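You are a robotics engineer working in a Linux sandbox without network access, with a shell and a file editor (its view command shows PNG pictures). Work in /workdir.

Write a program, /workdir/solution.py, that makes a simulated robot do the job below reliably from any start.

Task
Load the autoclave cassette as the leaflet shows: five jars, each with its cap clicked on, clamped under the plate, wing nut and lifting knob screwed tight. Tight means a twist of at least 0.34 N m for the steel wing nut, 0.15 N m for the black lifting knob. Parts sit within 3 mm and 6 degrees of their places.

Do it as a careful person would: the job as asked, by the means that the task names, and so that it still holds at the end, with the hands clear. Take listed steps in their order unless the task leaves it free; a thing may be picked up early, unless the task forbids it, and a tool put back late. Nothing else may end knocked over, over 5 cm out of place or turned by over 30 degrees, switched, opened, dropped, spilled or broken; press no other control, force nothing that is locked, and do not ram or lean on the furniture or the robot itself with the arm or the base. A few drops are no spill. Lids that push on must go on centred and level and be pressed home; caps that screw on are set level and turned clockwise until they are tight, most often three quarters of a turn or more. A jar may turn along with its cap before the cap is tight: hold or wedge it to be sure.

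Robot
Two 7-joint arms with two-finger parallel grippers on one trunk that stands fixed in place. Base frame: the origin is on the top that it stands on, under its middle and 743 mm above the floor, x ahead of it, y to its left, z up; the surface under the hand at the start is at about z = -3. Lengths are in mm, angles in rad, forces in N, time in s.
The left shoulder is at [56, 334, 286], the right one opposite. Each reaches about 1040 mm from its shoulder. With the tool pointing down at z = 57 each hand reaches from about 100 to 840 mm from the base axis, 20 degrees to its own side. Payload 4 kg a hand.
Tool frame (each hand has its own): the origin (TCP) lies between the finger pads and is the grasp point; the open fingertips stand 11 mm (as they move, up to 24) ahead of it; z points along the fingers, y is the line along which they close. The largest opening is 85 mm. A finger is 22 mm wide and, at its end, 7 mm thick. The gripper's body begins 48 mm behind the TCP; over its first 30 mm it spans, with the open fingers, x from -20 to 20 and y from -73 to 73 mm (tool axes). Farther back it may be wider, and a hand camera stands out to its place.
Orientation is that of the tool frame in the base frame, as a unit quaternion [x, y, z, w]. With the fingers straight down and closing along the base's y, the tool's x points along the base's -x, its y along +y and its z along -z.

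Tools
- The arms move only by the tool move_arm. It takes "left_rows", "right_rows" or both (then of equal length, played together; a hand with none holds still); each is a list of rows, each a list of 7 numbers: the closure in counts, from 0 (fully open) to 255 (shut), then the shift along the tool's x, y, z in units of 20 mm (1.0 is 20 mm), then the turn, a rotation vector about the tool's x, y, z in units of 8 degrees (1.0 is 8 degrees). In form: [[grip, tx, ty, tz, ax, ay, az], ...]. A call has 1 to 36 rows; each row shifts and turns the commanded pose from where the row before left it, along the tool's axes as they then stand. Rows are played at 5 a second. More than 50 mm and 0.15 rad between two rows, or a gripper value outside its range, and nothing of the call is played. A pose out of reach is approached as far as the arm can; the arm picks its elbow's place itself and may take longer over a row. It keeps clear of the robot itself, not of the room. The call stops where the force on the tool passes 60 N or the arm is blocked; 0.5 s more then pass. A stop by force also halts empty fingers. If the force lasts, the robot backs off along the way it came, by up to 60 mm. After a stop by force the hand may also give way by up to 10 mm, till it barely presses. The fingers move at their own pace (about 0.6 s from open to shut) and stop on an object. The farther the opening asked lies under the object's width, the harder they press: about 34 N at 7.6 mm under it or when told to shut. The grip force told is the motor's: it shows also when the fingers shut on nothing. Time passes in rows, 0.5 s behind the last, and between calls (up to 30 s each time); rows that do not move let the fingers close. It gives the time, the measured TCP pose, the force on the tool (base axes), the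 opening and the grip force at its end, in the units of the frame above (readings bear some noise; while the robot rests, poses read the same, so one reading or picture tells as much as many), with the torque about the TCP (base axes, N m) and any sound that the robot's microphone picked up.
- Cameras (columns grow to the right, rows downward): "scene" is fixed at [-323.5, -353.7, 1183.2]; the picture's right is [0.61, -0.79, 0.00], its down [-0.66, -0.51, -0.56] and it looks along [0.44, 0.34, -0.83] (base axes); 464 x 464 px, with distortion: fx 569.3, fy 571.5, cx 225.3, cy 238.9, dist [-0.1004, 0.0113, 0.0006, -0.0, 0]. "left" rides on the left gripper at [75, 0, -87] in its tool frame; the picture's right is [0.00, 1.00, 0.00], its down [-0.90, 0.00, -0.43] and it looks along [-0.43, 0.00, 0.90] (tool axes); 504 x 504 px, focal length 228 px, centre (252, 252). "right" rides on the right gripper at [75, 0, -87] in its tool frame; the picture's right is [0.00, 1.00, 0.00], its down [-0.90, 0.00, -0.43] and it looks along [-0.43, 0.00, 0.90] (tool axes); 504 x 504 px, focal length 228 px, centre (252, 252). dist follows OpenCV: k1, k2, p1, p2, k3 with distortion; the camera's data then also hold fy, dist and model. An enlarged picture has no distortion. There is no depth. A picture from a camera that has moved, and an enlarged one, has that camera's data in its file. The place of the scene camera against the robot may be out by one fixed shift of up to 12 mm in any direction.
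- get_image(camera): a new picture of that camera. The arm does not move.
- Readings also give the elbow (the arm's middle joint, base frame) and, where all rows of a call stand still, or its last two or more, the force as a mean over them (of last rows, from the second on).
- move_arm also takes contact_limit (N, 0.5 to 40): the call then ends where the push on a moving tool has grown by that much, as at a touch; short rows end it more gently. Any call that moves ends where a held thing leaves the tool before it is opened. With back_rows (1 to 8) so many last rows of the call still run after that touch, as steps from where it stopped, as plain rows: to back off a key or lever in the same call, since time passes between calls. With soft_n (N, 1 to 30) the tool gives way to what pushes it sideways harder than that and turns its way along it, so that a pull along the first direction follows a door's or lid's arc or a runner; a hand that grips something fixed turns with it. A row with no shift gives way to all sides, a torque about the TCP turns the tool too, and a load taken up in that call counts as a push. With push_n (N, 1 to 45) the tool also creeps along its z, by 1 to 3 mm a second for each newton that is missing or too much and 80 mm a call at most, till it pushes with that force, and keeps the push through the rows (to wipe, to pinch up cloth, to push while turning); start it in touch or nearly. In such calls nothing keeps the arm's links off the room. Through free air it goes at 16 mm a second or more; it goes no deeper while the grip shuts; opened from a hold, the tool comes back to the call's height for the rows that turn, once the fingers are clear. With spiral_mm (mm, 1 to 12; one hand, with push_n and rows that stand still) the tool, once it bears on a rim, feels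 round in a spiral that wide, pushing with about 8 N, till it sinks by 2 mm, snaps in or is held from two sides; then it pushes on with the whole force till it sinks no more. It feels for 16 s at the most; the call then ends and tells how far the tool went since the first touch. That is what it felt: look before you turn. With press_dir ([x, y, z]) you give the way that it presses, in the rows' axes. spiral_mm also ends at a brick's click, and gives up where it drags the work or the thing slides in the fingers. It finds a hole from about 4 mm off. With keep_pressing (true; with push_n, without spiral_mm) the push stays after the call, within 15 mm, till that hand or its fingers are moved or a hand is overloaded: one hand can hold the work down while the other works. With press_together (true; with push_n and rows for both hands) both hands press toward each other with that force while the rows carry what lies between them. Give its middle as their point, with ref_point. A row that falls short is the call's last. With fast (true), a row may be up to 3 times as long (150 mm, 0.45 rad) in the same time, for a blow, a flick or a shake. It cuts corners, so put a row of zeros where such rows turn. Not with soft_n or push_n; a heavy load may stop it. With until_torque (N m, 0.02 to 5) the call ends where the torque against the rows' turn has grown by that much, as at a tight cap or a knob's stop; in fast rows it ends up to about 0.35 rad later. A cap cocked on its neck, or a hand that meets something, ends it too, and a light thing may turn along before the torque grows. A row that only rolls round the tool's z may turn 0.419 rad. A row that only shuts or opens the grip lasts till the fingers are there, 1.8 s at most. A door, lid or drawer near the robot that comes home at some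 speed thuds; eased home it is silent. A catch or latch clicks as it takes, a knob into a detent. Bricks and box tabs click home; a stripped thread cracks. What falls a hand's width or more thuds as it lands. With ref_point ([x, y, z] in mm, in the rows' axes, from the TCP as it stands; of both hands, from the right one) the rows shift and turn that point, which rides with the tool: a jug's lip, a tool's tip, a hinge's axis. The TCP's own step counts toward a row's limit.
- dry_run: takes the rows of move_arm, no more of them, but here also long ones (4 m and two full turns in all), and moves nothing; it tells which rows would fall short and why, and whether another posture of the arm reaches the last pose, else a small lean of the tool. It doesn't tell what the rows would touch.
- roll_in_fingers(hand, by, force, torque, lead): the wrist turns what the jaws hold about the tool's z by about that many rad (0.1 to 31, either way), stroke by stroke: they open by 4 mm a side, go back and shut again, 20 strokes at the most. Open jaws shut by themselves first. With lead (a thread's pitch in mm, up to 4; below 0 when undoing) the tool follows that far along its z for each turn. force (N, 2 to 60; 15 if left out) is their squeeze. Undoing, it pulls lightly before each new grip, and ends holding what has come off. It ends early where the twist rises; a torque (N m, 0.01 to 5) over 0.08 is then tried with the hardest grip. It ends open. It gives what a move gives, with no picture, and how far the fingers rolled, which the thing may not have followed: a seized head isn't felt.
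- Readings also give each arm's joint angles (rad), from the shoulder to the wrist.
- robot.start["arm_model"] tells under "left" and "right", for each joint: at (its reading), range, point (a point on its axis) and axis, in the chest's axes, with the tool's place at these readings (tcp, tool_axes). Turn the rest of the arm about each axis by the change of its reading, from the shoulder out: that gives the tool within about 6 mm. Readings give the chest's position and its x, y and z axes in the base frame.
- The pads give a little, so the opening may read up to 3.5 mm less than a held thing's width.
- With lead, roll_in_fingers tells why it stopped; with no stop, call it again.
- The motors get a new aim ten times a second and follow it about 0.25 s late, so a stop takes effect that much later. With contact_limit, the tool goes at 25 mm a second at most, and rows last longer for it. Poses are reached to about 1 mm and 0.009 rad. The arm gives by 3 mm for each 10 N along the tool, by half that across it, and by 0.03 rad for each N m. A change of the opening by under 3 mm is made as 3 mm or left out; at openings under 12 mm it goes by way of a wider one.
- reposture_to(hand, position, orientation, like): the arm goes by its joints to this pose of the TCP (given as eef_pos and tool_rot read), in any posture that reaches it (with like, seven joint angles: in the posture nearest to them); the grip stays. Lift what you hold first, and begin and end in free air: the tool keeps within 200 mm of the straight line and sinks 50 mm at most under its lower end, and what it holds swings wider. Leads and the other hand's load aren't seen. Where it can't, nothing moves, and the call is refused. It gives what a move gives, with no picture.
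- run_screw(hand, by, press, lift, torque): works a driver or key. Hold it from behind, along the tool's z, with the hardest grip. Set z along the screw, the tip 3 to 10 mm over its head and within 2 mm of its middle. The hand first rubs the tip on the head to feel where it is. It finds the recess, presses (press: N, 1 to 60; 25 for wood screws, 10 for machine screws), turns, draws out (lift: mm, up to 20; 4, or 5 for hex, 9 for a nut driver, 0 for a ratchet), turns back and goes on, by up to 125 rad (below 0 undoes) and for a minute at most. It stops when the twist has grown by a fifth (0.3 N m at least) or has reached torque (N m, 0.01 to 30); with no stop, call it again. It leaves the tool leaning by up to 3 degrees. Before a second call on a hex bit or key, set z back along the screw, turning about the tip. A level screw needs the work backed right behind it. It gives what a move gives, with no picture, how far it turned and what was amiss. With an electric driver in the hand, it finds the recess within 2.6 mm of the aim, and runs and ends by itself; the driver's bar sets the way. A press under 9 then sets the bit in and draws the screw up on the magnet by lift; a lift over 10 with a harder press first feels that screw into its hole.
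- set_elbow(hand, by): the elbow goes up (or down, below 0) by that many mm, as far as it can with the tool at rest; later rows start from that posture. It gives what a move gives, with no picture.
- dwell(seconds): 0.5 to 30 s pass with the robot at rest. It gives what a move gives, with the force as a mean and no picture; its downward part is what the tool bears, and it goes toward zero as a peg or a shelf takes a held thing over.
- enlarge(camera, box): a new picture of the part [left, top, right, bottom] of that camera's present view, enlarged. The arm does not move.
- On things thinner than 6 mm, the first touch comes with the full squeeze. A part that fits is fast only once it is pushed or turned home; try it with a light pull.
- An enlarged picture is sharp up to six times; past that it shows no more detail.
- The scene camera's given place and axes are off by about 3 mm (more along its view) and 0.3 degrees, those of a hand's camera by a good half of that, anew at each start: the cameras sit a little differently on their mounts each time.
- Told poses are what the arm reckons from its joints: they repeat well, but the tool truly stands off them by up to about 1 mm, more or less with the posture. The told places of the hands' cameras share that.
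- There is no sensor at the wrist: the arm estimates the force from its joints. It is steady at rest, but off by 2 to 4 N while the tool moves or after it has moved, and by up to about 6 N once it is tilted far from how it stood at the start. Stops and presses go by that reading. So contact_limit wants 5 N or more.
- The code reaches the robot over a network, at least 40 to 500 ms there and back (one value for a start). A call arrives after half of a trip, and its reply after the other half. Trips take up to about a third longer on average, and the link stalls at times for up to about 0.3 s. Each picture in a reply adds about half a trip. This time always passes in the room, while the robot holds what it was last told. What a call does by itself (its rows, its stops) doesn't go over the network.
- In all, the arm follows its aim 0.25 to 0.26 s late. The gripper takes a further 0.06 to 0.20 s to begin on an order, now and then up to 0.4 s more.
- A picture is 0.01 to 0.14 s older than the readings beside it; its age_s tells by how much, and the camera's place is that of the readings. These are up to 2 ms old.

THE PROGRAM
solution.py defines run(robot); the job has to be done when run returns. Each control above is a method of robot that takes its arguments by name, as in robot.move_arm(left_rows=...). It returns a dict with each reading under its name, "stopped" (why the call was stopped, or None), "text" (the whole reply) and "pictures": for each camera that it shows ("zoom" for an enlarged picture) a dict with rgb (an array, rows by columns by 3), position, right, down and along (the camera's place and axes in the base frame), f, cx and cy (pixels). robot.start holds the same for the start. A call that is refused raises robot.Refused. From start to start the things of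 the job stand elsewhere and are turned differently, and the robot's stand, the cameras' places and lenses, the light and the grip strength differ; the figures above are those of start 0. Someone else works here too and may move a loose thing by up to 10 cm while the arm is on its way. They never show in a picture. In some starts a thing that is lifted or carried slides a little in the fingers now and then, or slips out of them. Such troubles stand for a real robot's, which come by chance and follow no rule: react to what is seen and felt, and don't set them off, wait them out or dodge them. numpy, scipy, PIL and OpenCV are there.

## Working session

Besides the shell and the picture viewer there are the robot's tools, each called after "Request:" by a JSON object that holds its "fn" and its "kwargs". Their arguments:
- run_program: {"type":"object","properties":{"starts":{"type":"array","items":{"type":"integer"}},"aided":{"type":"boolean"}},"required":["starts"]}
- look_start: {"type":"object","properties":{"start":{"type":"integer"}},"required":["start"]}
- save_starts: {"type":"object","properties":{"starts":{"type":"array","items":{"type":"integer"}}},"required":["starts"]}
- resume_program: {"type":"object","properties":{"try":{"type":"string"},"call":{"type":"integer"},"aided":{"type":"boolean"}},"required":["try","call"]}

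Start 0 reads:
t: 0.0
left_eef_pos: [453.8, 299.6, 288.7]
left_tool_rot: [-0.001, 1.0, 0.0, 0.001]
left_wrist_force: [0.0, 0.0, 0.0]
left_ft_torque: [0.0, 0.0, 0.0]
left_gripper_width: 85.2
left_finger_force: 0.1
left_joint angles: [-0.792, 0.621, -1.45, 1.63, 0.623, 1.452, 2.426]
left_elbow: [221.0, 509.0, 631.0]
right_eef_pos: [372.6, -51.7, 335.3]
right_tool_rot: [-0.001, 1.0, 0.0, 0.001]
right_wrist_force: [0.0, 0.0, 0.0]
right_ft_torque: [0.0, 0.0, 0.0]
right_gripper_width: 85.2
right_finger_force: 0.1
right_joint angles: [0.602, 0.265, -0.164, 1.461, 0.044, 1.419, 2.375]
right_elbow: [153.0, -272.3, 692.0]
chest position: [-0.1, 0.1, 286.0]
chest axes: [[1.0, 0.0, 0.0], [0.0, 1.0, 0.0], [0.0, 0.0, 1.0]]
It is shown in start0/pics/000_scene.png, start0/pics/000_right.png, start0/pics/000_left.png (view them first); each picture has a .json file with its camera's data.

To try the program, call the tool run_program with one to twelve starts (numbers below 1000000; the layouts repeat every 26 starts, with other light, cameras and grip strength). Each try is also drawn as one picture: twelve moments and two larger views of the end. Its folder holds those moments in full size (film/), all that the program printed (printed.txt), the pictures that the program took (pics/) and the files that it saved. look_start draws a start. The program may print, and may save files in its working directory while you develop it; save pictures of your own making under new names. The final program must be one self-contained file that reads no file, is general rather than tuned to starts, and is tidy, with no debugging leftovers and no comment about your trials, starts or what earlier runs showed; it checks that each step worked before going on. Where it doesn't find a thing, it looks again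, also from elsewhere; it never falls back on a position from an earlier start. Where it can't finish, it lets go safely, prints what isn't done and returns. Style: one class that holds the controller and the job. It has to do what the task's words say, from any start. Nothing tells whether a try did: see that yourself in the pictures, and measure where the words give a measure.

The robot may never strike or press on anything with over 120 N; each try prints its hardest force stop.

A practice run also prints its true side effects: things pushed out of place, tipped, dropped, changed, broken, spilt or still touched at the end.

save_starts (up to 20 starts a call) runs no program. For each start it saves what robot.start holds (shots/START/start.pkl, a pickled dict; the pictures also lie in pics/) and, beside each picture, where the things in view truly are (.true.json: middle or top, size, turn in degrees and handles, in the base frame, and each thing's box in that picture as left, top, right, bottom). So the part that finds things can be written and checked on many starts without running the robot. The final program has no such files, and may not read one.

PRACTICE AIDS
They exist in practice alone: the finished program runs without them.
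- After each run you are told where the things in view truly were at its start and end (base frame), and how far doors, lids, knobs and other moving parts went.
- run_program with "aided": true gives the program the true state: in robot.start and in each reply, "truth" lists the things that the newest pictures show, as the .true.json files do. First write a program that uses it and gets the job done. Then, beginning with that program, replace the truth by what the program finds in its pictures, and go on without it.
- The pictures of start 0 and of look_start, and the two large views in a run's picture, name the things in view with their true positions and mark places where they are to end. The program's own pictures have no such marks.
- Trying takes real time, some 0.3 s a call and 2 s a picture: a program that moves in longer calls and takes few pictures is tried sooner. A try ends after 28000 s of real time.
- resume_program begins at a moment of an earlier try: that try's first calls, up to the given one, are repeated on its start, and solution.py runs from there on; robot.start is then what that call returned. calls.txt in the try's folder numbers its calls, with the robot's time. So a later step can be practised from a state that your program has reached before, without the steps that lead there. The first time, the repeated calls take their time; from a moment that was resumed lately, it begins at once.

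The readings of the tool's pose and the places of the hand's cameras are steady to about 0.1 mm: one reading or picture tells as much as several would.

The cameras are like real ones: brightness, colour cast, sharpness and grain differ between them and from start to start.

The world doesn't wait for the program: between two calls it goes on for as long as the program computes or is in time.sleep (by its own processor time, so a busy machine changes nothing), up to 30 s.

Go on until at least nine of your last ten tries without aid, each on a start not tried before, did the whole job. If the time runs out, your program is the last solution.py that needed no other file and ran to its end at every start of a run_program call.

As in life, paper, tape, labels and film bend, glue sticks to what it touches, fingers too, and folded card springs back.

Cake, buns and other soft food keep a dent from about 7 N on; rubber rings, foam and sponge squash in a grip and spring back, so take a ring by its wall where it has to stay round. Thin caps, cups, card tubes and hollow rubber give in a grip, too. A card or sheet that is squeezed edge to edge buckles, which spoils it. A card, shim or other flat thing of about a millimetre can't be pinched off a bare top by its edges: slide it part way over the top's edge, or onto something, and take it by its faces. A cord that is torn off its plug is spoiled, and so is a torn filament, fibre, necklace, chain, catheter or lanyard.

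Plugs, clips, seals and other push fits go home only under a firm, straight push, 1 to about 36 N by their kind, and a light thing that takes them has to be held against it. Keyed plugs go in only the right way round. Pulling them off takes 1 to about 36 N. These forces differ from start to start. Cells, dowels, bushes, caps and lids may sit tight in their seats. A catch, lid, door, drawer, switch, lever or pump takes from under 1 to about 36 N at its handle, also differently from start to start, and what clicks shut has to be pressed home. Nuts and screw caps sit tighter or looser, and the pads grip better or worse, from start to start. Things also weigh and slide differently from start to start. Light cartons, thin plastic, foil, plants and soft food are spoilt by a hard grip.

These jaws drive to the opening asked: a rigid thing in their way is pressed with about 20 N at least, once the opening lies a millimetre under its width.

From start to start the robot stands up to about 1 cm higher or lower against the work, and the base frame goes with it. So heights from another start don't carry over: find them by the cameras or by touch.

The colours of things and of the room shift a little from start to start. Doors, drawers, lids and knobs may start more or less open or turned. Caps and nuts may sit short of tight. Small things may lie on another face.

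```bash
cd /workdir; ls -laR . | head -50; cat start0/pics/*.json; nproc; free -g; python3 -c "import numpy, scipy, cv2, PIL; print(numpy.__version__, scipy.__version__, cv2.__version__, PIL.__version__)"; python3 --version
```

```text
.:
total 16
drwxr-xr-x  4 agent agent 4096 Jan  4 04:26 .
drwxr-xr-x 22 root  root  4096 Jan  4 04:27 ..
drwxr-xr-x  2 agent agent 4096 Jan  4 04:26 pics
drwxr-xr-x  3 agent agent 4096 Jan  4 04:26 start0

./pics:
total 8
drwxr-xr-x 2 agent agent 4096 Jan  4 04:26 .
drwxr-xr-x 4 agent agent 4096 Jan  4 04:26 ..

./start0:
total 12
drwxr-xr-x 3 agent agent 4096 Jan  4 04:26 .
drwxr-xr-x 4 agent agent 4096 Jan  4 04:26 ..
drwxr-xr-x 2 agent agent 4096 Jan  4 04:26 pics

./start0/pics:
total 1080
drwxr-xr-x 2 agent agent   4096 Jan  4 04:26 .
drwxr-xr-x 3 agent agent   4096 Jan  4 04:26 ..
-rw-r--r-- 1 agent agent    192 Jan  1  1970 000_left.json
-rw-r--r-- 1 agent agent 369342 Jan  1  1970 000_left.png
-rw-r--r-- 1 agent agent    186 Jan  1  1970 000_right.json
-rw-r--r-- 1 agent agent 386238 Jan  1  1970 000_right.png
-rw-r--r-- 1 agent agent    274 Jan  1  1970 000_scene.json
-rw-r--r-- 1 agent agent 319805 Jan  1  1970 000_scene.png
{"position": [378.3, 298.5, 376.1], "right": [-0.0002, 1.0, -0.0006], "down": [0.9023, 0.0004, 0.431], "along": [0.431, -0.0005, -0.9023], "f": 227.9, "cx": 252.0, "cy": 252.0, "age_s": 0.038}{"position": [296.7, -51.9, 422.6], "right": [-0.0, 1.0, 0.0001], "down": [0.9026, 0.0, 0.4305], "along": [0.4305, 0.0001, -0.9026], "f": 227.9, "cx": 252.0, "cy": 252.0, "age_s": 0.017}{"position": [-323.5, -353.7, 1183.2], "right": [0.6113, -0.7914, 0.0], "down": [-0.6571, -0.5075, -0.5573], "along": [0.4411, 0.3407, -0.8303], "f": 569.3, "cx": 225.3, "cy": 238.9, "fy": 571.5, "dist": [-0.1004, 0.0113, 0.0006, -0.0, 0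], "model": "radial", "age_s": 0.054}2
               total        used        free      shared  buff/cache   available
Mem:               3           0           3           0           0           3
Swap:              0           0           0
2.3.5 1.16.1 4.12.0 12.3.0
Python 3.13.15
```

View /workdir/start0/pics/000_scene.png

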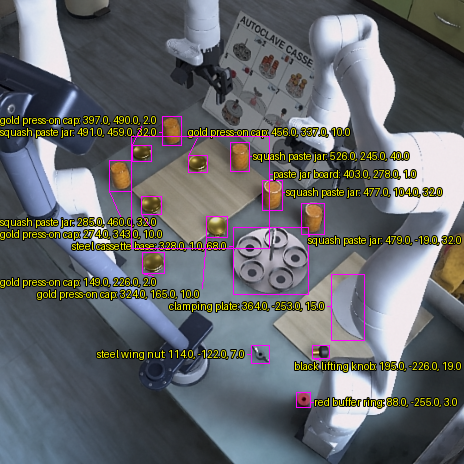

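View /workdir/start0/pics/000_right.png

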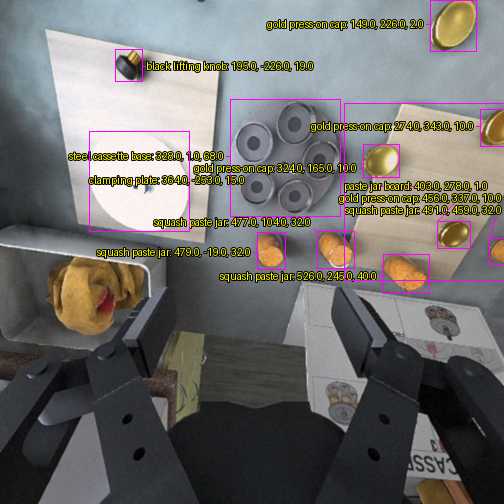

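View /workdir/start0/pics/000_left.png

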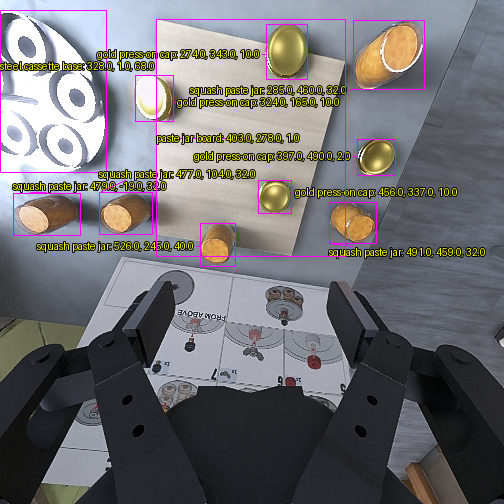

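Request:
{"fn": "save_starts", "kwargs": {"starts": [0,1,2,3,4,5,6,7,8,9,10,11,12]}}

```text
shots/0: start.pkl, pics/000_scene.true.json, pics/000_right.true.json, pics/000_left.true.json
start 1: the simulator could not run this start; take another
shots/2: start.pkl, pics/000_scene.true.json, pics/000_right.true.json, pics/000_left.true.json
shots/3: start.pkl, pics/000_scene.true.json, pics/000_right.true.json, pics/000_left.true.json
shots/4: start.pkl, pics/000_scene.true.json, pics/000_right.true.json, pics/000_left.true.json
shots/5: start.pkl, pics/000_scene.true.json, pics/000_right.true.json, pics/000_left.true.json
shots/6: start.pkl, pics/000_scene.true.json, pics/000_right.true.json, pics/000_left.true.json
shots/7: start.pkl, pics/000_scene.true.json, pics/000_right.true.json, pics/000_left.true.json
shots/8: start.pkl, pics/000_scene.true.json, pics/000_right.true.json, pics/000_left.true.json
shots/9: start.pkl, pics/000_scene.true.json, pics/000_right.true.json, pics/000_left.true.json
shots/10: start.pkl, pics/000_scene.true.json, pics/000_right.true.json, pics/000_left.true.json
shots/11: start.pkl, pics/000_scene.true.json, pics/000_right.true.json, pics/000_left.true.json
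shots/12: start.pkl, pics/000_scene.true.json, pics/000_right.true.json, pics/000_left.true.json
```

Request:
{"fn": "look_start", "kwargs": {"start": 1}}

```text
start 1: the simulator could not run this start; take another
```

```bash
cd /workdir; ls -R shots/0; python3 -c "
import json
d=json.load(open('shots/0/pics/000_scene.true.json'))
print(type(d))
for x in (d if isinstance(d,list) else d.items()): print(x)
"; python3 -c "
import pickle
d=pickle.load(open('shots/0/start.pkl','rb'))
for k,v in d.items():
    if k=='pictures':
        for c,p in v.items(): print(c,{a:(b if a!='rgb' else b.shape) for a,b in p.items()})
    else: print(k,':',v)
"
```

```text
shots/0:
pics
start.pkl

shots/0/pics:
000_left.json
000_left.png
000_left.true.json
000_right.json
000_right.png
000_right.true.json
000_scene.json
000_scene.png
000_scene.true.json
<class 'dict'>
('time_s', 0.0)
('things', [{'name': 'steel cassette base', 'centre': [328.0, 1.0, 68.0], 'size': [184.0, 184.0, 142.0], 'yaw': -103.0, 'tilt': 0, 'foot_top_z': [-3.0, 139.0], 'box': [233, 227, 308, 294]}, {'name': 'squash paste jar', 'centre': [491.0, 459.0, 32.0], 'size': [51.0, 51.0, 70.0], 'yaw': 120.0, 'tilt': 0, 'foot_top_z': [-3.0, 67.0], 'box': [162, 116, 181, 145]}, {'name': 'squash paste jar', 'centre': [479.0, -19.0, 32.0], 'size': [51.0, 51.0, 70.0], 'yaw': 65.0, 'tilt': 0, 'foot_top_z': [-3.0, 67.0], 'box': [301, 203, 324, 234]}, {'name': 'squash paste jar', 'centre': [526.0, 245.0, 40.0], 'size': [51.0, 51.0, 70.0], 'yaw': -175.0, 'tilt': 0, 'foot_top_z': [5.0, 75.0], 'box': [230, 142, 249, 171]}, {'name': 'squash paste jar', 'centre': [285.0, 460.0, 32.0], 'size': [51.0, 51.0, 70.0], 'yaw': -23.0, 'tilt': 0, 'foot_top_z': [-3.0, 67.0], 'box': [109, 160, 131, 191]}, {'name': 'squash paste jar', 'centre':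 [477.0, 104.0, 32.0], 'size': [51.0, 51.0, 70.0], 'yaw': 160.0, 'tilt': 0, 'foot_top_z': [-3.0, 67.0], 'box': [262, 180, 282, 210]}, {'name': 'clamping plate', 'centre': [364.0, -253.0, 15.0], 'size': [172.0, 172.0, 20.0], 'yaw': -100.0, 'tilt': 0, 'foot_top_z': [5.0, 25.0], 'box': [331, 274, 364, 340]}, {'name': 'red buffer ring', 'centre': [88.0, -255.0, 3.0], 'size': [28.0, 28.0, 12.0], 'yaw': -115.0, 'tilt': 0, 'foot_top_z': [-3.0, 9.0], 'box': [296, 392, 310, 407]}, {'name': 'gold press-on cap', 'centre': [274.0, 343.0, 10.0], 'size': [52.0, 52.0, 12.0], 'yaw': -33.0, 'tilt': 0, 'foot_top_z': [5.0, 16.0], 'box': [141, 196, 161, 214]}, {'name': 'gold press-on cap', 'centre': [456.0, 337.0, 10.0], 'size': [52.0, 52.0, 12.0], 'yaw': 81.0, 'tilt': 0, 'foot_top_z': [5.0, 16.0], 'box': [188, 155, 207, 172]}, {'name': 'gold press-on cap', 'centre': [397.0, 490.0, 2.0], 'size': [52.0, 52.0, 12.0], 'yaw': -122.0, 'tilt': 0, 'foot_top_z': [-3.0, 8.0], 'box': [132, 145, 151, 161]}, {'name': 'gold press-on cap', 'centre': [149.0, 226.0, 2.0], 'size': [52.0, 52.0, 12.0], 'yaw': 45.0, 'tilt': 0, 'foot_top_z': [-3.0, 8.0], 'box': [142, 252, 164, 273]}, {'name': 'gold press-on cap', 'centre': [324.0, 165.0, 10.0], 'size': [52.0, 52.0, 12.0], 'yaw': -129.0, 'tilt': 17, 'foot_top_z': [-6.0, 26.0], 'box': [206, 216, 227, 237]}, {'name': 'steel wing nut', 'centre': [114.0, -122.0, 7.0], 'size': [52.0, 18.0, 21.0], 'yaw': 82.0, 'tilt': 0, 'foot_top_z': [-3.0, 18.0], 'box': [251, 345, 269, 363]}, {'name': 'black lifting knob', 'centre': [195.0, -226.0, 19.0], 'size': [28.0, 28.0, 34.0], 'yaw': 97.0, 'tilt': 90, 'foot_top_z': [5.0, 33.0], 'box': [312, 345, 329, 358]}, {'name': 'paste jar board', 'centre': [403.0, 278.0, 1.0], 'size': [245.0, 290.0, 8.0], 'yaw': -100.0, 'tilt': 0, 'foot_top_z':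 [-3.0, 5.0], 'box': [131, 136, 269, 248]}])
stopped : None
text : t: 0.0
left_eef_pos: [453.8, 299.6, 288.7]
left_tool_rot: [-0.001, 1.0, 0.0, 0.001]
left_wrist_force: [0.0, 0.0, 0.0]
left_ft_torque: [0.0, 0.0, 0.0]
left_gripper_width: 85.2
left_finger_force: 0.1
left_joint angles: [-0.792, 0.621, -1.45, 1.63, 0.623, 1.452, 2.426]
left_elbow: [221.0, 509.0, 631.0]
right_eef_pos: [372.6, -51.7, 335.3]
right_tool_rot: [-0.001, 1.0, 0.0, 0.001]
right_wrist_force: [0.0, 0.0, 0.0]
right_ft_torque: [0.0, 0.0, 0.0]
right_gripper_width: 85.2
right_finger_force: 0.1
right_joint angles: [0.602, 0.265, -0.164, 1.461, 0.044, 1.419, 2.375]
right_elbow: [153.0, -272.3, 692.0]
chest position: [-0.1, 0.1, 286.0]
chest axes: [[1.0, 0.0, 0.0], [0.0, 1.0, 0.0], [0.0, 0.0, 1.0]]
t : 0.0
left_eef_pos : [453.8, 299.6, 288.7]
left_tool_rot : [-0.001, 1.0, 0.0, 0.001]
left_wrist_force : [0.0, 0.0, 0.0]
left_ft_torque : [0.0, 0.0, 0.0]
left_gripper_width : 85.2
left_finger_force : 0.1
left_joint angles : [-0.792, 0.621, -1.45, 1.63, 0.623, 1.452, 2.426]
left_elbow : [221.0, 509.0, 631.0]
right_eef_pos : [372.6, -51.7, 335.3]
right_tool_rot : [-0.001, 1.0, 0.0, 0.001]
right_wrist_force : [0.0, 0.0, 0.0]
right_ft_torque : [0.0, 0.0, 0.0]
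right_gripper_width : 85.2
right_finger_force : 0.1
right_joint angles : [0.602, 0.265, -0.164, 1.461, 0.044, 1.419, 2.375]
right_elbow : [153.0, -272.3, 692.0]
chest position : [-0.1, 0.1, 286.0]
chest axes : [[1.0, 0.0, 0.0], [0.0, 1.0, 0.0], [0.0, 0.0, 1.0]]
scene {'position': array([-323.5, -353.7, 1183.2]), 'right': array([ 0.6113, -0.7914,  0.    ]), 'down': array([-0.6571, -0.5075, -0.5573]), 'along': array([ 0.4411,  0.3407, -0.8303]), 'f': 569.3, 'cx': 225.3, 'cy': 238.9, 'fy': 571.5, 'dist': array([-0.1004,  0.0113,  0.0006, -0.    ,  0.    ]), 'model': 'radial', 'age_s': 0.054, 'rgb': (464, 464, 3)}
right {'position': array([296.7, -51.9, 422.6]), 'right': array([-0.e+00,  1.e+00,  1.e-04]), 'down': array([0.9026, 0.    , 0.4305]), 'along': array([ 4.305e-01,  1.000e-04, -9.026e-01]), 'f': 227.9, 'cx': 252.0, 'cy': 252.0, 'age_s': 0.017, 'rgb': (504, 504, 3)}
left {'position': array([378.3, 298.5, 376.1]), 'right': array([-2.e-04,  1.e+00, -6.e-04]), 'down': array([9.023e-01, 4.000e-04, 4.310e-01]), 'along': array([ 4.310e-01, -5.000e-04, -9.023e-01]), 'f': 227.9, 'cx': 252.0, 'cy': 252.0, 'age_s': 0.038, 'rgb': (504, 504, 3)}
arm_model : {'left': {'at': [-0.79273, 0.62221, -1.45054, 1.62944, 0.62326, 1.45176, 2.42601], 'range': [[-3.05433, 3.05433], [-2.19911, 2.19911], [-3.05433, 3.05433], [0.03491, 2.53073], [-3.05433, 3.05433], [-2.04204, 2.04204], [-3.05433, 3.05433]], 'point': [[60.0, 330.0, -128.3], [56.2, 333.8, 0.0], [137.7, 425.6, 171.0], [220.7, 508.7, 345.7], [374.0, 368.9, 324.9], [453.3, 299.8, 312.4], [453.5, 299.7, 145.0]], 'axis': [[0.0, 0.0, -1.0], [-0.7123, 0.7019, 0.0], [0.409, 0.4151, 0.8126], [0.4809, 0.6588, -0.5786], [0.7502, -0.6507, -0.1174], [0.6553, 0.7553, 0.0013], [0.0018, 0.0002, -1.0]], 'slides': [False, False, False, False, False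, False, False], 'tcp': [453.8, 299.7, 2.9], 'tool_axes': [[-1.0, -0.0009, -0.0018], [-0.0009, 1.0, 0.0002], [0.0018, 0.0002, -1.0]]}, 'right': {'at': [0.60266, 0.26564, -0.16389, 1.46014, 0.04363, 1.41808, 2.37539], 'range': [[-3.05433, 3.05433], [-2.19911, 2.19911], [-3.05433, 3.05433], [0.03491, 2.53073], [-3.05433, 3.05433], [-2.04204, 2.04204], [-3.05433, 3.05433]], 'point': [[60.0, -330.0, -128.3], [63.0, -334.4, 0.0], [112.2, -308.4, 203.0], [153.3, -272.5, 406.3], [297.2, -124.8, 375.1], [372.4, -52.0, 359.1], [372.5, -51.8, 191.7]], 'axis': [[0.0, 0.0, 1.0], [-0.5668, 0.8239, 0.0], [-0.2163, -0.1488, -0.9649], [-0.6888, 0.7237, 0.0428], [-0.7115, -0.6862, 0.151], [-0.6942, 0.7198, -0.0003], [-0.001, -0.0006, 1.0]], 'slides': [False, False, False, False, False, False, False], 'tcp': [372.6, -51.7, 49.6], 'tool_axes': [[-1.0, -0.0011, -0.001], [-0.0011, 1.0, 0.0006], [0.001, 0.0006, -1.0]]}}
```

Request:
{"fn": "save_starts", "kwargs": {"starts": [13,14,15,16,17,18,19,20,21,22,23,24,25]}}

```text
shots/13: start.pkl, pics/000_scene.true.json, pics/000_right.true.json, pics/000_left.true.json
shots/14: start.pkl, pics/000_scene.true.json, pics/000_right.true.json, pics/000_left.true.json
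shots/15: start.pkl, pics/000_scene.true.json, pics/000_right.true.json, pics/000_left.true.json
shots/16: start.pkl, pics/000_scene.true.json, pics/000_right.true.json, pics/000_left.true.json
shots/17: start.pkl, pics/000_scene.true.json, pics/000_right.true.json, pics/000_left.true.json
shots/18: start.pkl, pics/000_scene.true.json, pics/000_right.true.json, pics/000_left.true.json
shots/19: start.pkl, pics/000_scene.true.json, pics/000_right.true.json, pics/000_left.true.json
shots/20: start.pkl, pics/000_scene.true.json, pics/000_right.true.json, pics/000_left.true.json
shots/21: start.pkl, pics/000_scene.true.json, pics/000_right.true.json, pics/000_left.true.json
shots/22: start.pkl, pics/000_scene.true.json, pics/000_right.true.json, pics/000_left.true.json
shots/23: start.pkl, pics/000_scene.true.json, pics/000_right.true.json, pics/000_left.true.json
shots/24: start.pkl, pics/000_scene.true.json, pics/000_right.true.json, pics/000_left.true.json
shots/25: start.pkl, pics/000_scene.true.json, pics/000_right.true.json, pics/000_left.true.json
```

```bash
cd /workdir; mkdir -p tools out; cat > tools/montage.py <<'E'
import sys,cv2,numpy as np
def montage(files,out,cols=3,size=None,labels=None):
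    ims=[cv2.imread(f) if isinstance(f,str) else f for f in files]
    if size is None: size=max(max(i.shape[:2]) for i in ims)
    t=[]
    for k,i in enumerate(ims):
        s=size/max(i.shape[:2]); i=cv2.resize(i,None,fx=s,fy=s,interpolation=cv2.INTER_AREA if s<1 else cv2.INTER_CUBIC)
        c=np.zeros((size,size,3),np.uint8); c[:i.shape[0],:i.shape[1]]=i[:size,:size]
        lab=labels[k] if labels else (files[k][-28:] if isinstance(files[k],str) else str(k))
        cv2.putText(c,lab,(3,14),0,0.45,(0,0,0),3);cv2.putText(c,lab,(3,14),0,0.45,(0,255,255),1)
        t.append(c)
    while len(t)%cols: t.append(np.zeros_like(t[0]))
    cv2.imwrite(out,np.vstack([np.hstack(t[i:i+cols]) for i in range(0,len(t),cols)]))
if __name__=='__main__':
    montage(sys.argv[4:],sys.argv[1],int(sys.argv[2]),int(sys.argv[3]) or None)
E
python3 tools/montage.py out/m1.png 3 0 shots/{0,2,3,4,5,6,7,8,9}/pics/000_scene.png
python3 tools/montage.py out/m2.png 4 0 shots/{10..25}/pics/000_scene.png
python3 - <<'E'
import json,pickle
for s in range(26):
    try: d=pickle.load(open(f'shots/{s}/start.pkl','rb'))
    except: continue
    th={}
    for c in ['scene','left','right']:
        for t in json.load(open(f'shots/{s}/pics/000_{c}.true.json'))['things']:
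            th[(t['name'],tuple(t['centre']))]=t
    print('==',s,d['left_eef_pos'],d['right_eef_pos'],d['pictures']['scene']['position'])
    by={}
    for t in th.values(): by.setdefault(t['name'],[]).append(t)
    for n in sorted(by):
        print('  ',n[-12:],' '.join('(%d,%d,%d%s)'%(*t['centre'],(' T%d'%t['tilt'] if t['tilt'] else '')) for t in by[n]), by[n][0]['size'] if s<5 else '')
E
```

```text
== 0 [453.8, 299.6, 288.7] [372.6, -51.7, 335.3] [-323.5 -353.7 1183.2]
   lifting knob (195,-226,19 T90) [28.0, 28.0, 34.0]
   amping plate (364,-253,15) [172.0, 172.0, 20.0]
   press-on cap (274,343,10) (456,337,10) (397,490,2) (149,226,2) (324,165,10 T17) [52.0, 52.0, 12.0]
   te jar board (403,278,1) [245.0, 290.0, 8.0]
    buffer ring (88,-255,3) [28.0, 28.0, 12.0]
   sh paste jar (491,459,32) (479,-19,32) (526,245,40) (285,460,32) (477,104,32) [51.0, 51.0, 70.0]
   assette base (328,1,68) [184.0, 184.0, 142.0]
   eel wing nut (114,-122,7) [52.0, 18.0, 21.0]
== 2 [469.0, 274.7, 288.2] [443.2, -123.1, 266.1] [-450.   839.5 1030.2]
   ette leaflet (621,362,129) [420.0, 193.0, 265.0]
    parts board (355,-214,0) [245.0, 290.0, 8.0]
   amping plate (405,-212,14) [172.0, 172.0, 20.0]
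   press-on cap (87,153,2) (165,4,2) (192,263,10) (391,281,10) (203,499,2) [52.0, 52.0, 12.0]
    buffer ring (216,-274,10) [28.0, 28.0, 12.0]
   sh paste jar (395,472,31) (308,205,39) (499,23,31) (252,380,39) (318,504,31) [51.0, 51.0, 70.0]
   assette base (354,22,67) [184.0, 184.0, 142.0]
   eel wing nut (150,-151,7) [52.0, 18.0, 21.0]
== 3 [393.8, 375.5, 320.0] [375.0, -23.8, 270.5] [-435.9 1086.6  925.9]
   lifting knob (175,-317,10 T90) [28.0, 28.0, 34.0]
   ette leaflet (603,405,128) [420.0, 193.0, 265.0]
    parts board (322,-153,0) [245.0, 290.0, 8.0]
   amping plate (372,-152,14) [172.0, 172.0, 20.0]
   press-on cap (393,437,10) (191,276,10) (236,379,10) (412,556,2) (480,124,2) [52.0, 52.0, 12.0]
   sh paste jar (291,551,31) (38,452,31) (46,206,31) (403,301,39) (105,73,31) [51.0, 51.0, 70.0]
   assette base (301,88,67) [184.0, 184.0, 142.0]
   eel wing nut (354,-338,6) [52.0, 18.0, 21.0]
== 4 [437.8, 322.1, 294.8] [374.2, -39.9, 305.0] [-857.6 1453.4 1429.1]
   lifting knob (311,-217,15 T90) [28.0, 28.0, 34.0]
   ette leaflet (562,403,125) [420.0, 193.0, 265.0]
   amping plate (449,-230,11) [172.0, 172.0, 20.0]
   press-on cap (239,238,7) (541,66,-1) (134,262,4 T12) (132,35,-1) (136,127,-1) [52.0, 52.0, 12.0]
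    buffer ring (165,-135,-1) [28.0, 28.0, 12.0]
   sh paste jar (320,411,36) (54,448,28) (347,330,36) (283,498,28) (256,377,36) [51.0, 51.0, 70.0]
   assette base (334,74,64) [184.0, 184.0, 142.0]
   eel wing nut (310,-74,3) [52.0, 18.0, 21.0]
== 5 [480.2, 402.5, 270.3] [376.1, 15.5, 335.6] [124.8 927.4 639.8]
   lifting knob (253,-123,19 T90) 
   ette leaflet (653,390,130) 
   amping plate (424,-180,15) 
   press-on cap (162,59,3) (324,348,11) (151,216,3) (308,536,3) (508,231,8 T12) 
    buffer ring (217,-358,3) 
   sh paste jar (483,458,40) (72,445,32) (485,342,40) (227,551,32) (278,421,40) 
   assette base (362,70,68) 
   eel wing nut (298,-351,8) 
== 6 [392.3, 240.5, 336.6] [446.0, -115.9, 248.4] [-727.8 1111.4 1130.6]
   lifting knob (153,-121,13 T90) 
    parts board (333,-286,3) 
   amping plate (383,-286,17) 
   press-on cap (279,411,4) (159,122,9 T10) (404,451,4) (39,150,4) (223,311,12) 
    buffer ring (314,-143,5) 
   sh paste jar (312,145,42) (398,265,42) (463,124,42) (318,325,42) (293,222,42) 
   assette base (319,-17,70) 
   eel wing nut (218,-141,9) 
== 7 [410.8, 204.8, 350.1] [424.8, -175.6, 336.8] [-1021.2  1107.6  1505.5]
   lifting knob (249,-216,14 T90) 
   ette leaflet (603,279,132) 
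   amping plate (453,-316,18) 
   press-on cap (546,-26,5) (356,418,5) (93,13,5) (189,37,10 T10) (185,-120,5) 
    buffer ring (388,-491,6) 
   sh paste jar (49,96,35) (461,205,43) (291,80,43) (216,330,35) (381,176,43) 
   assette base (372,-52,71) 
   eel wing nut (307,-453,18) 
== 8 [415.3, 350.5, 302.9] [374.7, -35.6, 313.9] [103.  892.1 686.9]
   lifting knob (243,-253,16 T90) 
   amping plate (413,-205,12) 
   press-on cap (548,1,0) (358,283,8) (142,253,0) (127,469,0) (218,14,0) 
   te jar board (345,333,-2) 
    buffer ring (334,-48,0) 
   sh paste jar (420,503,29) (567,129,29) (226,229,37) (185,104,29) (524,286,29) 
   assette base (367,79,65) 
   eel wing nut (127,-60,5) 
== 9 [428.4, 167.3, 334.4] [491.8, -231.2, 307.5] [-122.7 -558.1  933.5]
   lifting knob (157,-454,9 T90) 
   ette leaflet (575,272,127) 
   amping plate (324,-251,13) 
   press-on cap (197,424,0) (120,-80,0) (25,120,0) (313,117,8) (419,212,8) 
    buffer ring (214,-481,1) 
   sh paste jar (179,308,38) (478,-110,30) (429,-14,30) (256,309,38) (426,63,30) 
   assette base (289,-32,66) 
   eel wing nut (313,-458,5) 
== 10 [405.3, 362.1, 293.3] [376.1, 13.9, 245.5] [-350.7  994.5  850.5]
   lifting knob (130,-211,6 T90) 
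   ette leaflet (627,296,124) 
   amping plate (369,-338,10) 
   press-on cap (391,233,5) (211,449,-3) (454,423,-3) (94,172,-3) (273,354,5) 
   te jar board (335,268,-4) 
    buffer ring (211,-267,6) 
   sh paste jar (370,463,27) (500,-46,27) (515,251,32 T45) (363,322,35) (476,85,27) 
   assette base (331,5,63) 
== 11 [539.8, 215.2, 247.8] [480.5, -254.5, 251.4] [-522.6 1075.7 1221.5]
   lifting knob (339,-216,13 T90) 
   ette leaflet (607,306,124) 
   amping plate (421,-361,9) 
   press-on cap (336,160,5) (220,24,-3) (166,377,1 T9) (96,8,-3) (243,-63,-3) 
    buffer ring (291,-378,5) 
   sh paste jar (290,251,34) (586,-13,26) (253,420,26) (430,149,34) (207,227,34) 
   assette base (383,-16,62) 
   eel wing nut (248,-283,10) 
== 12 [485.8, 579.8, 288.7] [371.2, 63.6, 334.0] [ -99.9  980.9 1152.9]
   lifting knob (144,-235,11 T90) 
   ette leaflet (603,430,130) 
   amping plate (422,-276,15 T5) 
   press-on cap (518,84,3) (213,377,11) (165,467,8 T13) (175,275,8 T12) (305,420,11) 
    buffer ring (157,-50,3) 
   sh paste jar (440,355,40) (406,573,32) (204,575,32) (381,462,40) (363,312,40) 
   assette base (359,136,68) 
   eel wing nut (189,5,8) 
== 13 [459.6, 290.4, 240.2] [439.8, -133.7, 314.2] [  38.8   50.  1063. ]
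   lifting knob (184,-171,8 T90) 
   ette leaflet (585,379,126) 
   amping plate (465,-219,12) 
   press-on cap (564,61,0) (238,157,8) (164,338,8) (271,292,8) (351,175,8) 
    buffer ring (219,-364,0) 
   sh paste jar (282,447,29) (469,325,29) (419,226,37) (180,456,29) (120,-12,29) 
   assette base (363,8,65) 
   eel wing nut (463,-337,12) 
== 14 [438.3, 139.0, 244.2] [422.9, -181.1, 327.7] [-804.   948.3 1046.6]
   lifting knob (411,-355,16 T90) 
   ette leaflet (614,310,126) 
   amping plate (478,-221,12) 
   press-on cap (172,-63,-1) (215,63,4 T10) (275,421,-1) (191,177,6 T16) (459,168,7) 
   te jar board (336,221,-2) 
    buffer ring (253,-159,0) 
   sh paste jar (376,427,29) (388,249,37) (570,28,29) (455,355,37) 
   assette base (401,-30,65) 
   eel wing nut (431,-414,12) 
== 15 [437.6, 141.5, 310.3] [471.8, -271.0, 266.3] [-315.8  416.3  774.2]
   lifting knob (368,-425,15 T90) 
    parts board (413,-304,-3) 
   amping plate (462,-293,11) 
   press-on cap (311,103,6) (172,213,4 T14) (203,323,4 T13) (141,23,-2) (459,155,6) 
    buffer ring (182,-182,-1) 
   sh paste jar (411,314,36) (368,211,36) (546,-38,28) (236,74,36) (377,412,28) 
   assette base (367,-53,64) 
   eel wing nut (198,-253,3) 
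== 16 [472.1, 268.9, 256.0] [491.2, -231.7, 251.6] [-290.9  845.  1495.7]
   lifting knob (265,-173,20 T90) 
   ette leaflet (660,243,131) 
   amping plate (419,-278,16) 
   press-on cap (122,82,4) (495,318,12) (388,411,4) (257,328,12) (162,-12,4) 
    buffer ring (256,-464,4) 
   sh paste jar (420,322,41) (316,116,41) (394,119,41) (528,-48,33) (230,203,41) 
   assette base (364,-36,69) 
   eel wing nut (149,-395,8) 
== 17 [434.5, 451.9, 344.1] [374.8, 29.7, 283.9] [  21.5 1009.3  685.2]
    parts board (306,-173,-3) 
   amping plate (334,-252,11) 
   press-on cap (390,245,5 T15) (159,221,-1) (300,521,3 T11) (272,384,7) (125,129,-1) 
   te jar board (386,375,-3) 
    buffer ring (141,0,-1) 
   sh paste jar (475,378,36) (205,309,28) (515,551,18 T90) (409,533,28) (155,463,28) 
   assette base (336,83,64) 
   eel wing nut (202,-97,11) 
== 18 [448.8, 102.5, 298.9] [382.2, -254.8, 351.0] [-223.7 -385.2  870.2]
   lifting knob (249,-414,19 T90) 
   ette leaflet (658,207,130) 
   amping plate (342,-304,16) 
   press-on cap (364,143,11) (174,50,3) (273,324,11) (288,161,11) (127,146,3) 
    buffer ring (176,-106,4) 
   sh paste jar (490,362,36 T11) (464,125,41) (552,-82,33) (395,259,41) (298,427,33) 
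   assette base (337,-26,69) 
   eel wing nut (178,-313,16) 
== 19 [421.5, 184.1, 331.0] [473.0, -267.5, 343.9] [-232.3 -545.7  866.4]
   lifting knob (292,-510,10 T90) 
   ette leaflet (624,229,129) 
   amping plate (376,-333,14) 
   press-on cap (485,-136,2) (248,393,2) (7,137,2) (466,269,10) (119,-62,2) 
   te jar board (340,185,0) 
   sh paste jar (401,383,31) (250,275,39) (394,141,39) (482,157,39) (167,125,35 T12) 
   assette base (308,-82,67) 
   eel wing nut (201,-336,15) 
== 20 [542.7, 29.6, 312.4] [438.7, -321.6, 285.0] [ -86.3 -637.2  943. ]
   lifting knob (249,-586,13 T90) 
   ette leaflet (646,108,132) 
    parts board (292,-430,3) 
   amping plate (342,-432,17) 
   press-on cap (460,218,13) (498,85,13) (363,193,13) (352,23,13) (70,146,5) 
    buffer ring (151,-475,13) 
   sh paste jar (293,290,34) (282,210,42) (465,-219,34) (128,0,34) (401,110,42) 
   assette base (316,-130,70) 
== 21 [483.2, 250.1, 274.3] [435.0, -146.7, 318.6] [-445.1  862.1 1074.1]
   lifting knob (237,-194,20 T90) 
   ette leaflet (593,400,131) 
   amping plate (435,-267,16) 
   press-on cap (283,241,12) (185,379,12) (108,57,4) (374,566,4) (197,38,4) 
    buffer ring (272,-356,4) 
   sh paste jar (262,551,33) (173,454,41) (441,-16,37 T11) (415,455,41) (389,353,41) 
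   assette base (359,100,69) 
   eel wing nut (362,-74,17) 
== 22 [361.7, 284.5, 331.9] [371.8, -61.2, 329.6] [208.8 949.2 637.7]
   lifting knob (90,-23,10 T90) 
   amping plate (348,-222,14) 
   press-on cap (84,150,2) (398,352,10) (354,541,2) (231,347,10) (269,268,10) 
   te jar board (366,346,0) 
    buffer ring (219,-39,10) 
   sh paste jar (502,545,31) (477,337,39) (534,71,31) (359,259,39) (284,450,39) 
   assette base (323,91,67) 
   eel wing nut (186,-269,15) 
== 23 [364.2, 96.6, 346.7] [498.3, -295.1, 321.3] [-255.9 1247.2 1149.8]
   lifting knob (167,-174,11 T90) 
    parts board (356,-318,1) 
   amping plate (398,-360,15) 
   press-on cap (390,86,10 T18) (525,324,8 T13) (299,160,11) (136,135,3) (203,-97,3) 
    buffer ring (104,-236,3) 
   sh paste jar (516,-40,32) (336,244,40) (558,-174,32) (426,389,32) (129,-6,32) 
   assette base (359,-61,68) Traceback (most recent call last):
  File "<stdin>", line 13, in <module>
  File "<stdin>", line 13, in <genexpr>
KeyError: 'tilt'
```

View /workdir/out/m1.png

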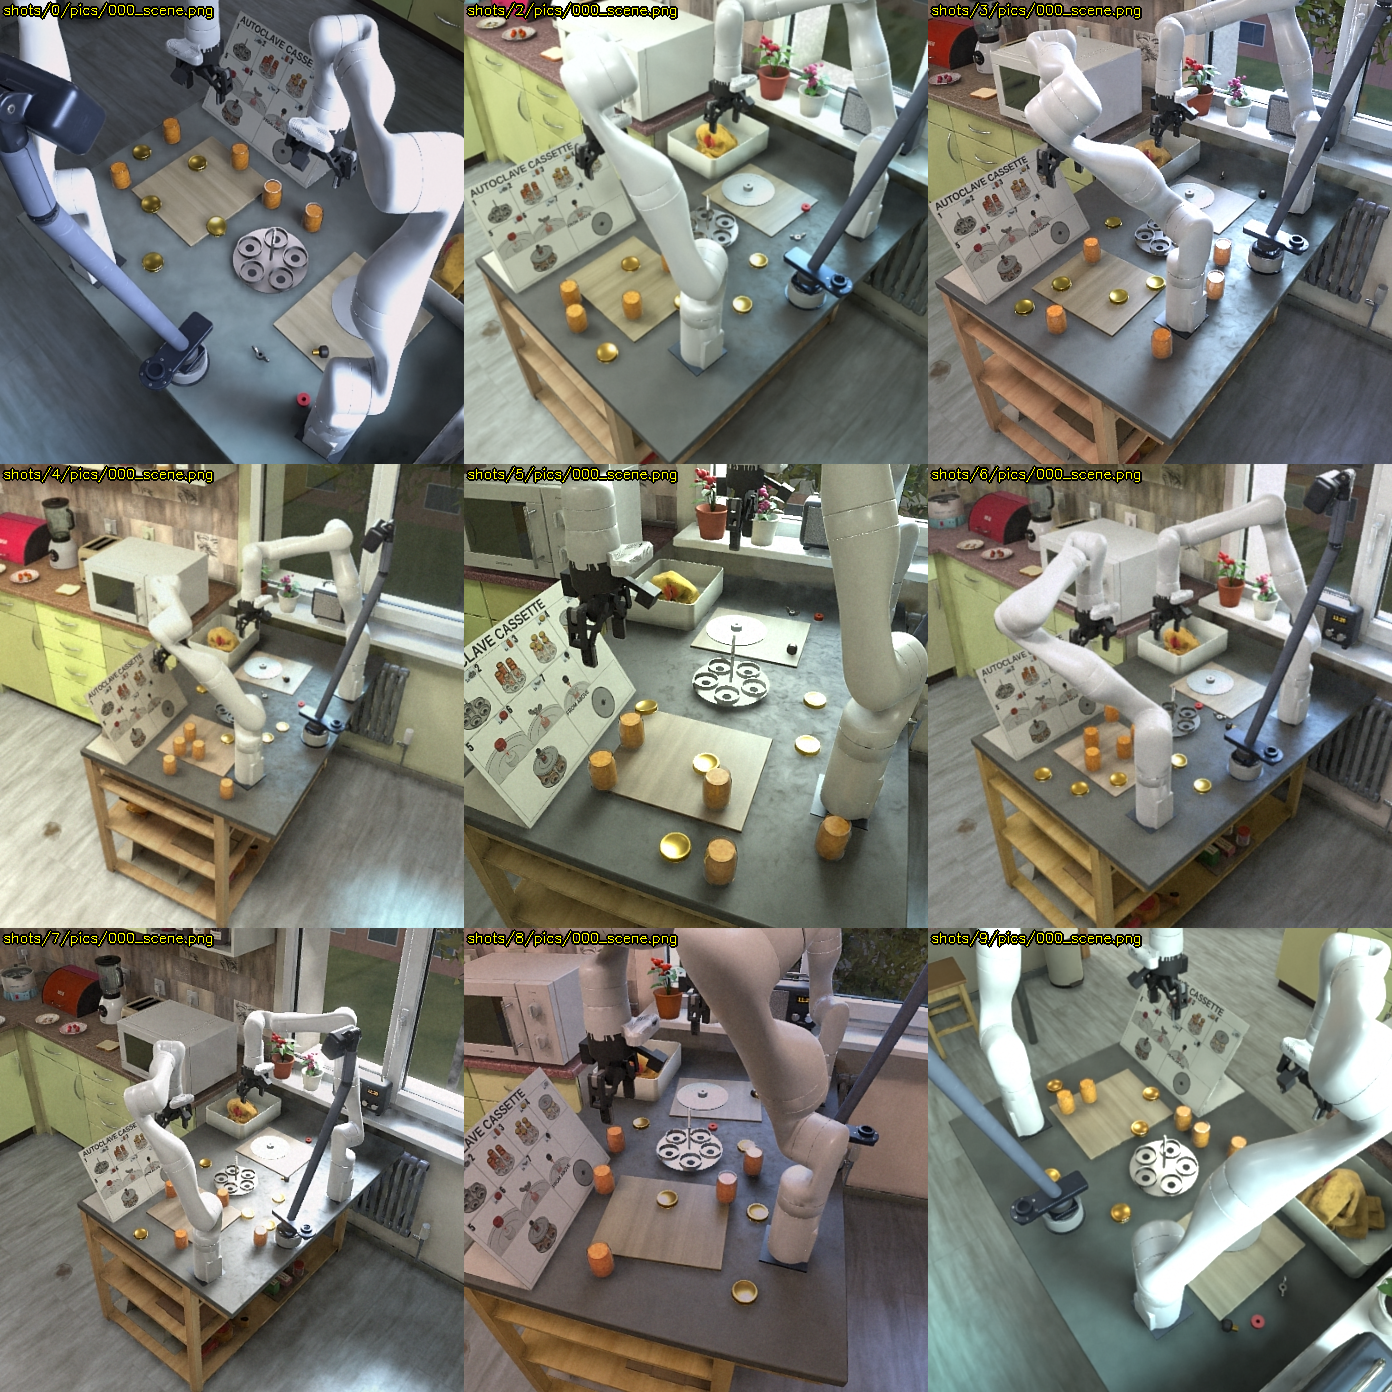

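```bash
cd /workdir; cat > solution.py <<'E'
import os, sys, time, json
import numpy as np, cv2
from scipy.spatial.transform import Rotation as Rot

def run(robot):
    print(os.getcwd(), os.listdir('.'), sys.path, __file__)
    print([m for m in dir(robot) if not m.startswith('_')])
    st=robot.start
    def pose(r,h): return np.array(r[h+'_eef_pos'],float), Rot.from_quat(r[h+'_tool_rot'])
    cur={'r':st}
    def go(h,p,R,grip=0):
        p0,R0=pose(cur['r'],h)
        rv=(R0.inv()*R).as_rotvec()
        n=int(max(1,np.ceil(np.linalg.norm(p-p0)/40),np.ceil(np.linalg.norm(rv)/0.13)))
        rows=[]
        for i in range(n):
            Ri=R0*Rot.from_rotvec(rv*i/n)
            d=Ri.inv().apply((p-p0)/n)
            rows.append([grip,*(d/20),*(np.degrees(rv/n)/8)])
        r=robot.move_arm(**{h+'_rows':[[float(x) for x in q] for q in rows]})
        cur['r']=r
        print(r['text']); print({k:(v if k not in('pictures','text') else type(v)) for k,v in r.items()}, list(r.get('pictures',{})))
        return r
    D=Rot.from_quat([0,1,0,0])
    R=Rot.from_euler('y',-35,degrees=True)*D
    R=Rot.from_euler('z',10,degrees=True)*Rot.from_euler('y',-45,degrees=True)*D
    go('left',np.array([440,330,290.]),R)
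    t=time.time(); r=robot.get_image(camera='left'); print(time.time()-t, r['text'])
    for box in [[100,0,400,300],[60,20,250,210],[250,20,440,210],[60,150,250,340],[250,150,440,340]]:
        r=robot.enlarge(camera='left',box=box)
        print(r['text'], {k:(v if k!='rgb' else v.shape) for k,v in r['pictures']['zoom'].items()})
    R=Rot.from_euler('z',10,degrees=True)*Rot.from_euler('y',-75,degrees=True)*D
    go('left',np.array([440,330,290.]),R)
    r=robot.get_image(camera='left')
    for box in [[100,100,400,400]]:
        r=robot.enlarge(camera='left',box=box)
E
```

```text
(no output)
```

Request:
{"fn": "run_program", "kwargs": {"starts": [2], "aided": true}}

```text
start 2: the program ran to its end; ended at 6 s after 10 calls; force stops 0; side effects: none; picture: runs/004_start2/film.png
truly, at the start (base frame, mm): steel cassette base middle [354.0, 22.0, 67.0], turned -89.0 degrees; squash paste jar middle [395.0, 472.0, 31.0], turned 93.0 degrees; squash paste jar middle [308.0, 205.0, 39.0], turned -164.0 degrees; squash paste jar middle [499.0, 23.0, 31.0], turned -19.0 degrees; squash paste jar middle [252.0, 380.0, 39.0], turned -10.0 degrees; squash paste jar middle [318.0, 504.0, 31.0], turned 108.0 degrees; clamping plate middle [405.0, -212.0, 14.0], turned -88.0 degrees; red buffer ring middle [216.0, -274.0, 10.0], turned -106.0 degrees; gold press-on cap middle [87.0, 153.0, 2.0], turned 42.0 degrees; gold press-on cap middle [165.0, 4.0, 2.0], turned 131.0 degrees; gold press-on cap middle [192.0, 263.0, 10.0], turned 99.0 degrees; gold press-on cap middle [391.0, 281.0, 10.0], turned -55.0 degrees; gold press-on cap middle [203.0, 499.0, 2.0], turned 79.0 degrees; steel wing nut middle [150.0, -151.0, 7.0], turned 60.0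 degrees; cassette leaflet middle [621.0, 362.0, 129.0], turned -88.0 degrees; cassette parts board middle [355.0, -214.0, 0.0], turned -88.0 degrees
truly, at the end (base frame, mm): steel cassette base middle [354.0, 22.0, 67.0], turned -89.0 degrees; squash paste jar middle [395.0, 472.0, 31.0], turned 93.0 degrees; squash paste jar middle [308.0, 205.0, 39.0], turned -164.0 degrees; squash paste jar middle [499.0, 23.0, 31.0], turned -19.0 degrees; squash paste jar middle [252.0, 380.0, 39.0], turned -10.0 degrees; squash paste jar middle [318.0, 504.0, 31.0], turned 108.0 degrees; clamping plate middle [405.0, -212.0, 14.0], turned -88.0 degrees; red buffer ring middle [216.0, -274.0, 10.0], turned -106.0 degrees; gold press-on cap middle [87.0, 153.0, 2.0], turned 42.0 degrees; gold press-on cap middle [165.0, 4.0, 2.0], turned 131.0 degrees; gold press-on cap middle [192.0, 263.0, 10.0], turned 99.0 degrees; gold press-on cap middle [391.0, 281.0, 10.0], turned -55.0 degrees; gold press-on cap middle [203.0, 499.0, 2.0], turned 79.0 degrees; steel wing nut middle [150.0, -151.0, 7.0], turned 60.0 degrees; cassette leaflet middle [621.0, 362.0, 129.0], turned -88.0 degrees; cassette parts board middle [355.0, -214.0, 0.0], turned -88.0 degrees
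eft joints allow a turn about the tool's z of": [1.571, -6.283], 'chest position': [0.0, -0.0, 285.8], 'chest axes': [[1.0, 0.0, 0.0], [0.0, 1.0, 0.0], [0.0, 0.0, 1.0]], 'truth': [{'name': 'steel cassette base', 'centre': [354.0, 22.0, 67.0], 'size': [184.0, 184.0, 142.0], 'yaw': -89.0, 'tilt': 0, 'foot_top_z': [-4.0, 138.0]}, {'name': 'squash paste jar', 'centre': [395.0, 472.0, 31.0], 'size': [51.0, 51.0, 70.0], 'yaw': 93.0, 'tilt': 0, 'foot_top_z': [-4.0, 66.0]}, {'name': 'squash paste jar', 'centre': [308.0, 205.0, 39.0], 'size': [51.0, 51.0, 70.0], 'yaw': -164.0, 'tilt': 0, 'foot_top_z': [4.0, 74.0]}, {'name': 'squash paste jar', 'centre': [499.0, 23.0, 31.0], 'size': [51.0, 51.0, 70.0], 'yaw': -19.0, 'tilt': 0, 'foot_top_z': [-4.0, 66.0]}, {'name': 'squash paste jar', 'centre': [252.0, 380.0, 39.0], 'size': [51.0, 51.0, 70.0], 'yaw': -10.0, 'tilt': 0, 'foot_top_z': [4.0, 74.0]}, {'name': 'squash paste jar', 'centre': [318.0, 504.0, 31.0], 'size': [51.0, 51.0, 70.0], 'yaw': 108.0, 'tilt': 0, 'foot_top_z': [-4.0, 66.0]}, {'name': 'clamping plate', 'centre': [405.0, -212.0, 14.0], 'size': [172.0, 172.0, 20.0], 'yaw': -88.0, 'tilt': 0, 'foot_top_z': [4.0, 24.0]}, {'name': 'red buffer ring', 'centre': [216.0, -274.0, 10.0], 'size': [28.0, 28.0, 12.0], 'yaw': -106.0, 'tilt': 0, 'foot_top_z': [4.0, 16.0]}, {'name': 'gold press-on cap', 'centre': [87.0, 153.0, 2.0], 'size': [52.0, 52.0, 12.0], 'yaw': 42.0, 'tilt': 0, 'foot_top_z': [-4.0, 8.0]}, {'name': 'gold press-on cap', 'centre': [165.0, 4.0, 2.0], 'size': [52.0, 52.0, 12.0], 'yaw': 131.0, 'tilt': 0, 'foot_top_z': [-4.0, 8.0]}, {'name': 'gold press-on cap', 'centre': [192.0, 263.0, 10.0], 'size': [52.0, 52.0, 12.0], 'yaw': 99.0, 'tilt': 0, 'foot_top_z': [4.0, 16.0]}, {'name': 'gold press-on cap', 'centre': [391.0, 281.0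, 10.0], 'size': [52.0, 52.0, 12.0], 'yaw': -55.0, 'tilt': 0, 'foot_top_z': [4.0, 16.0]}, {'name': 'gold press-on cap', 'centre': [203.0, 499.0, 2.0], 'size': [52.0, 52.0, 12.0], 'yaw': 79.0, 'tilt': 0, 'foot_top_z': [-4.0, 8.0]}, {'name': 'steel wing nut', 'centre': [150.0, -151.0, 7.0], 'size': [52.0, 18.0, 21.0], 'yaw': 60.0, 'tilt': 0, 'foot_top_z': [-4.0, 17.0]}, {'name': 'cassette leaflet', 'centre': [621.0, 362.0, 129.0], 'size': [420.0, 193.0, 265.0], 'yaw': -88.0, 'tilt': 0, 'foot_top_z': [-4.0, 262.0]}, {'name': 'cassette parts board', 'centre': [355.0, -214.0, 0.0], 'size': [245.0, 290.0, 8.0], 'yaw': -88.0, 'tilt': 0, 'foot_top_z': [-4.0, 4.0]}], 'pictures': <class 'dict'>} []
```

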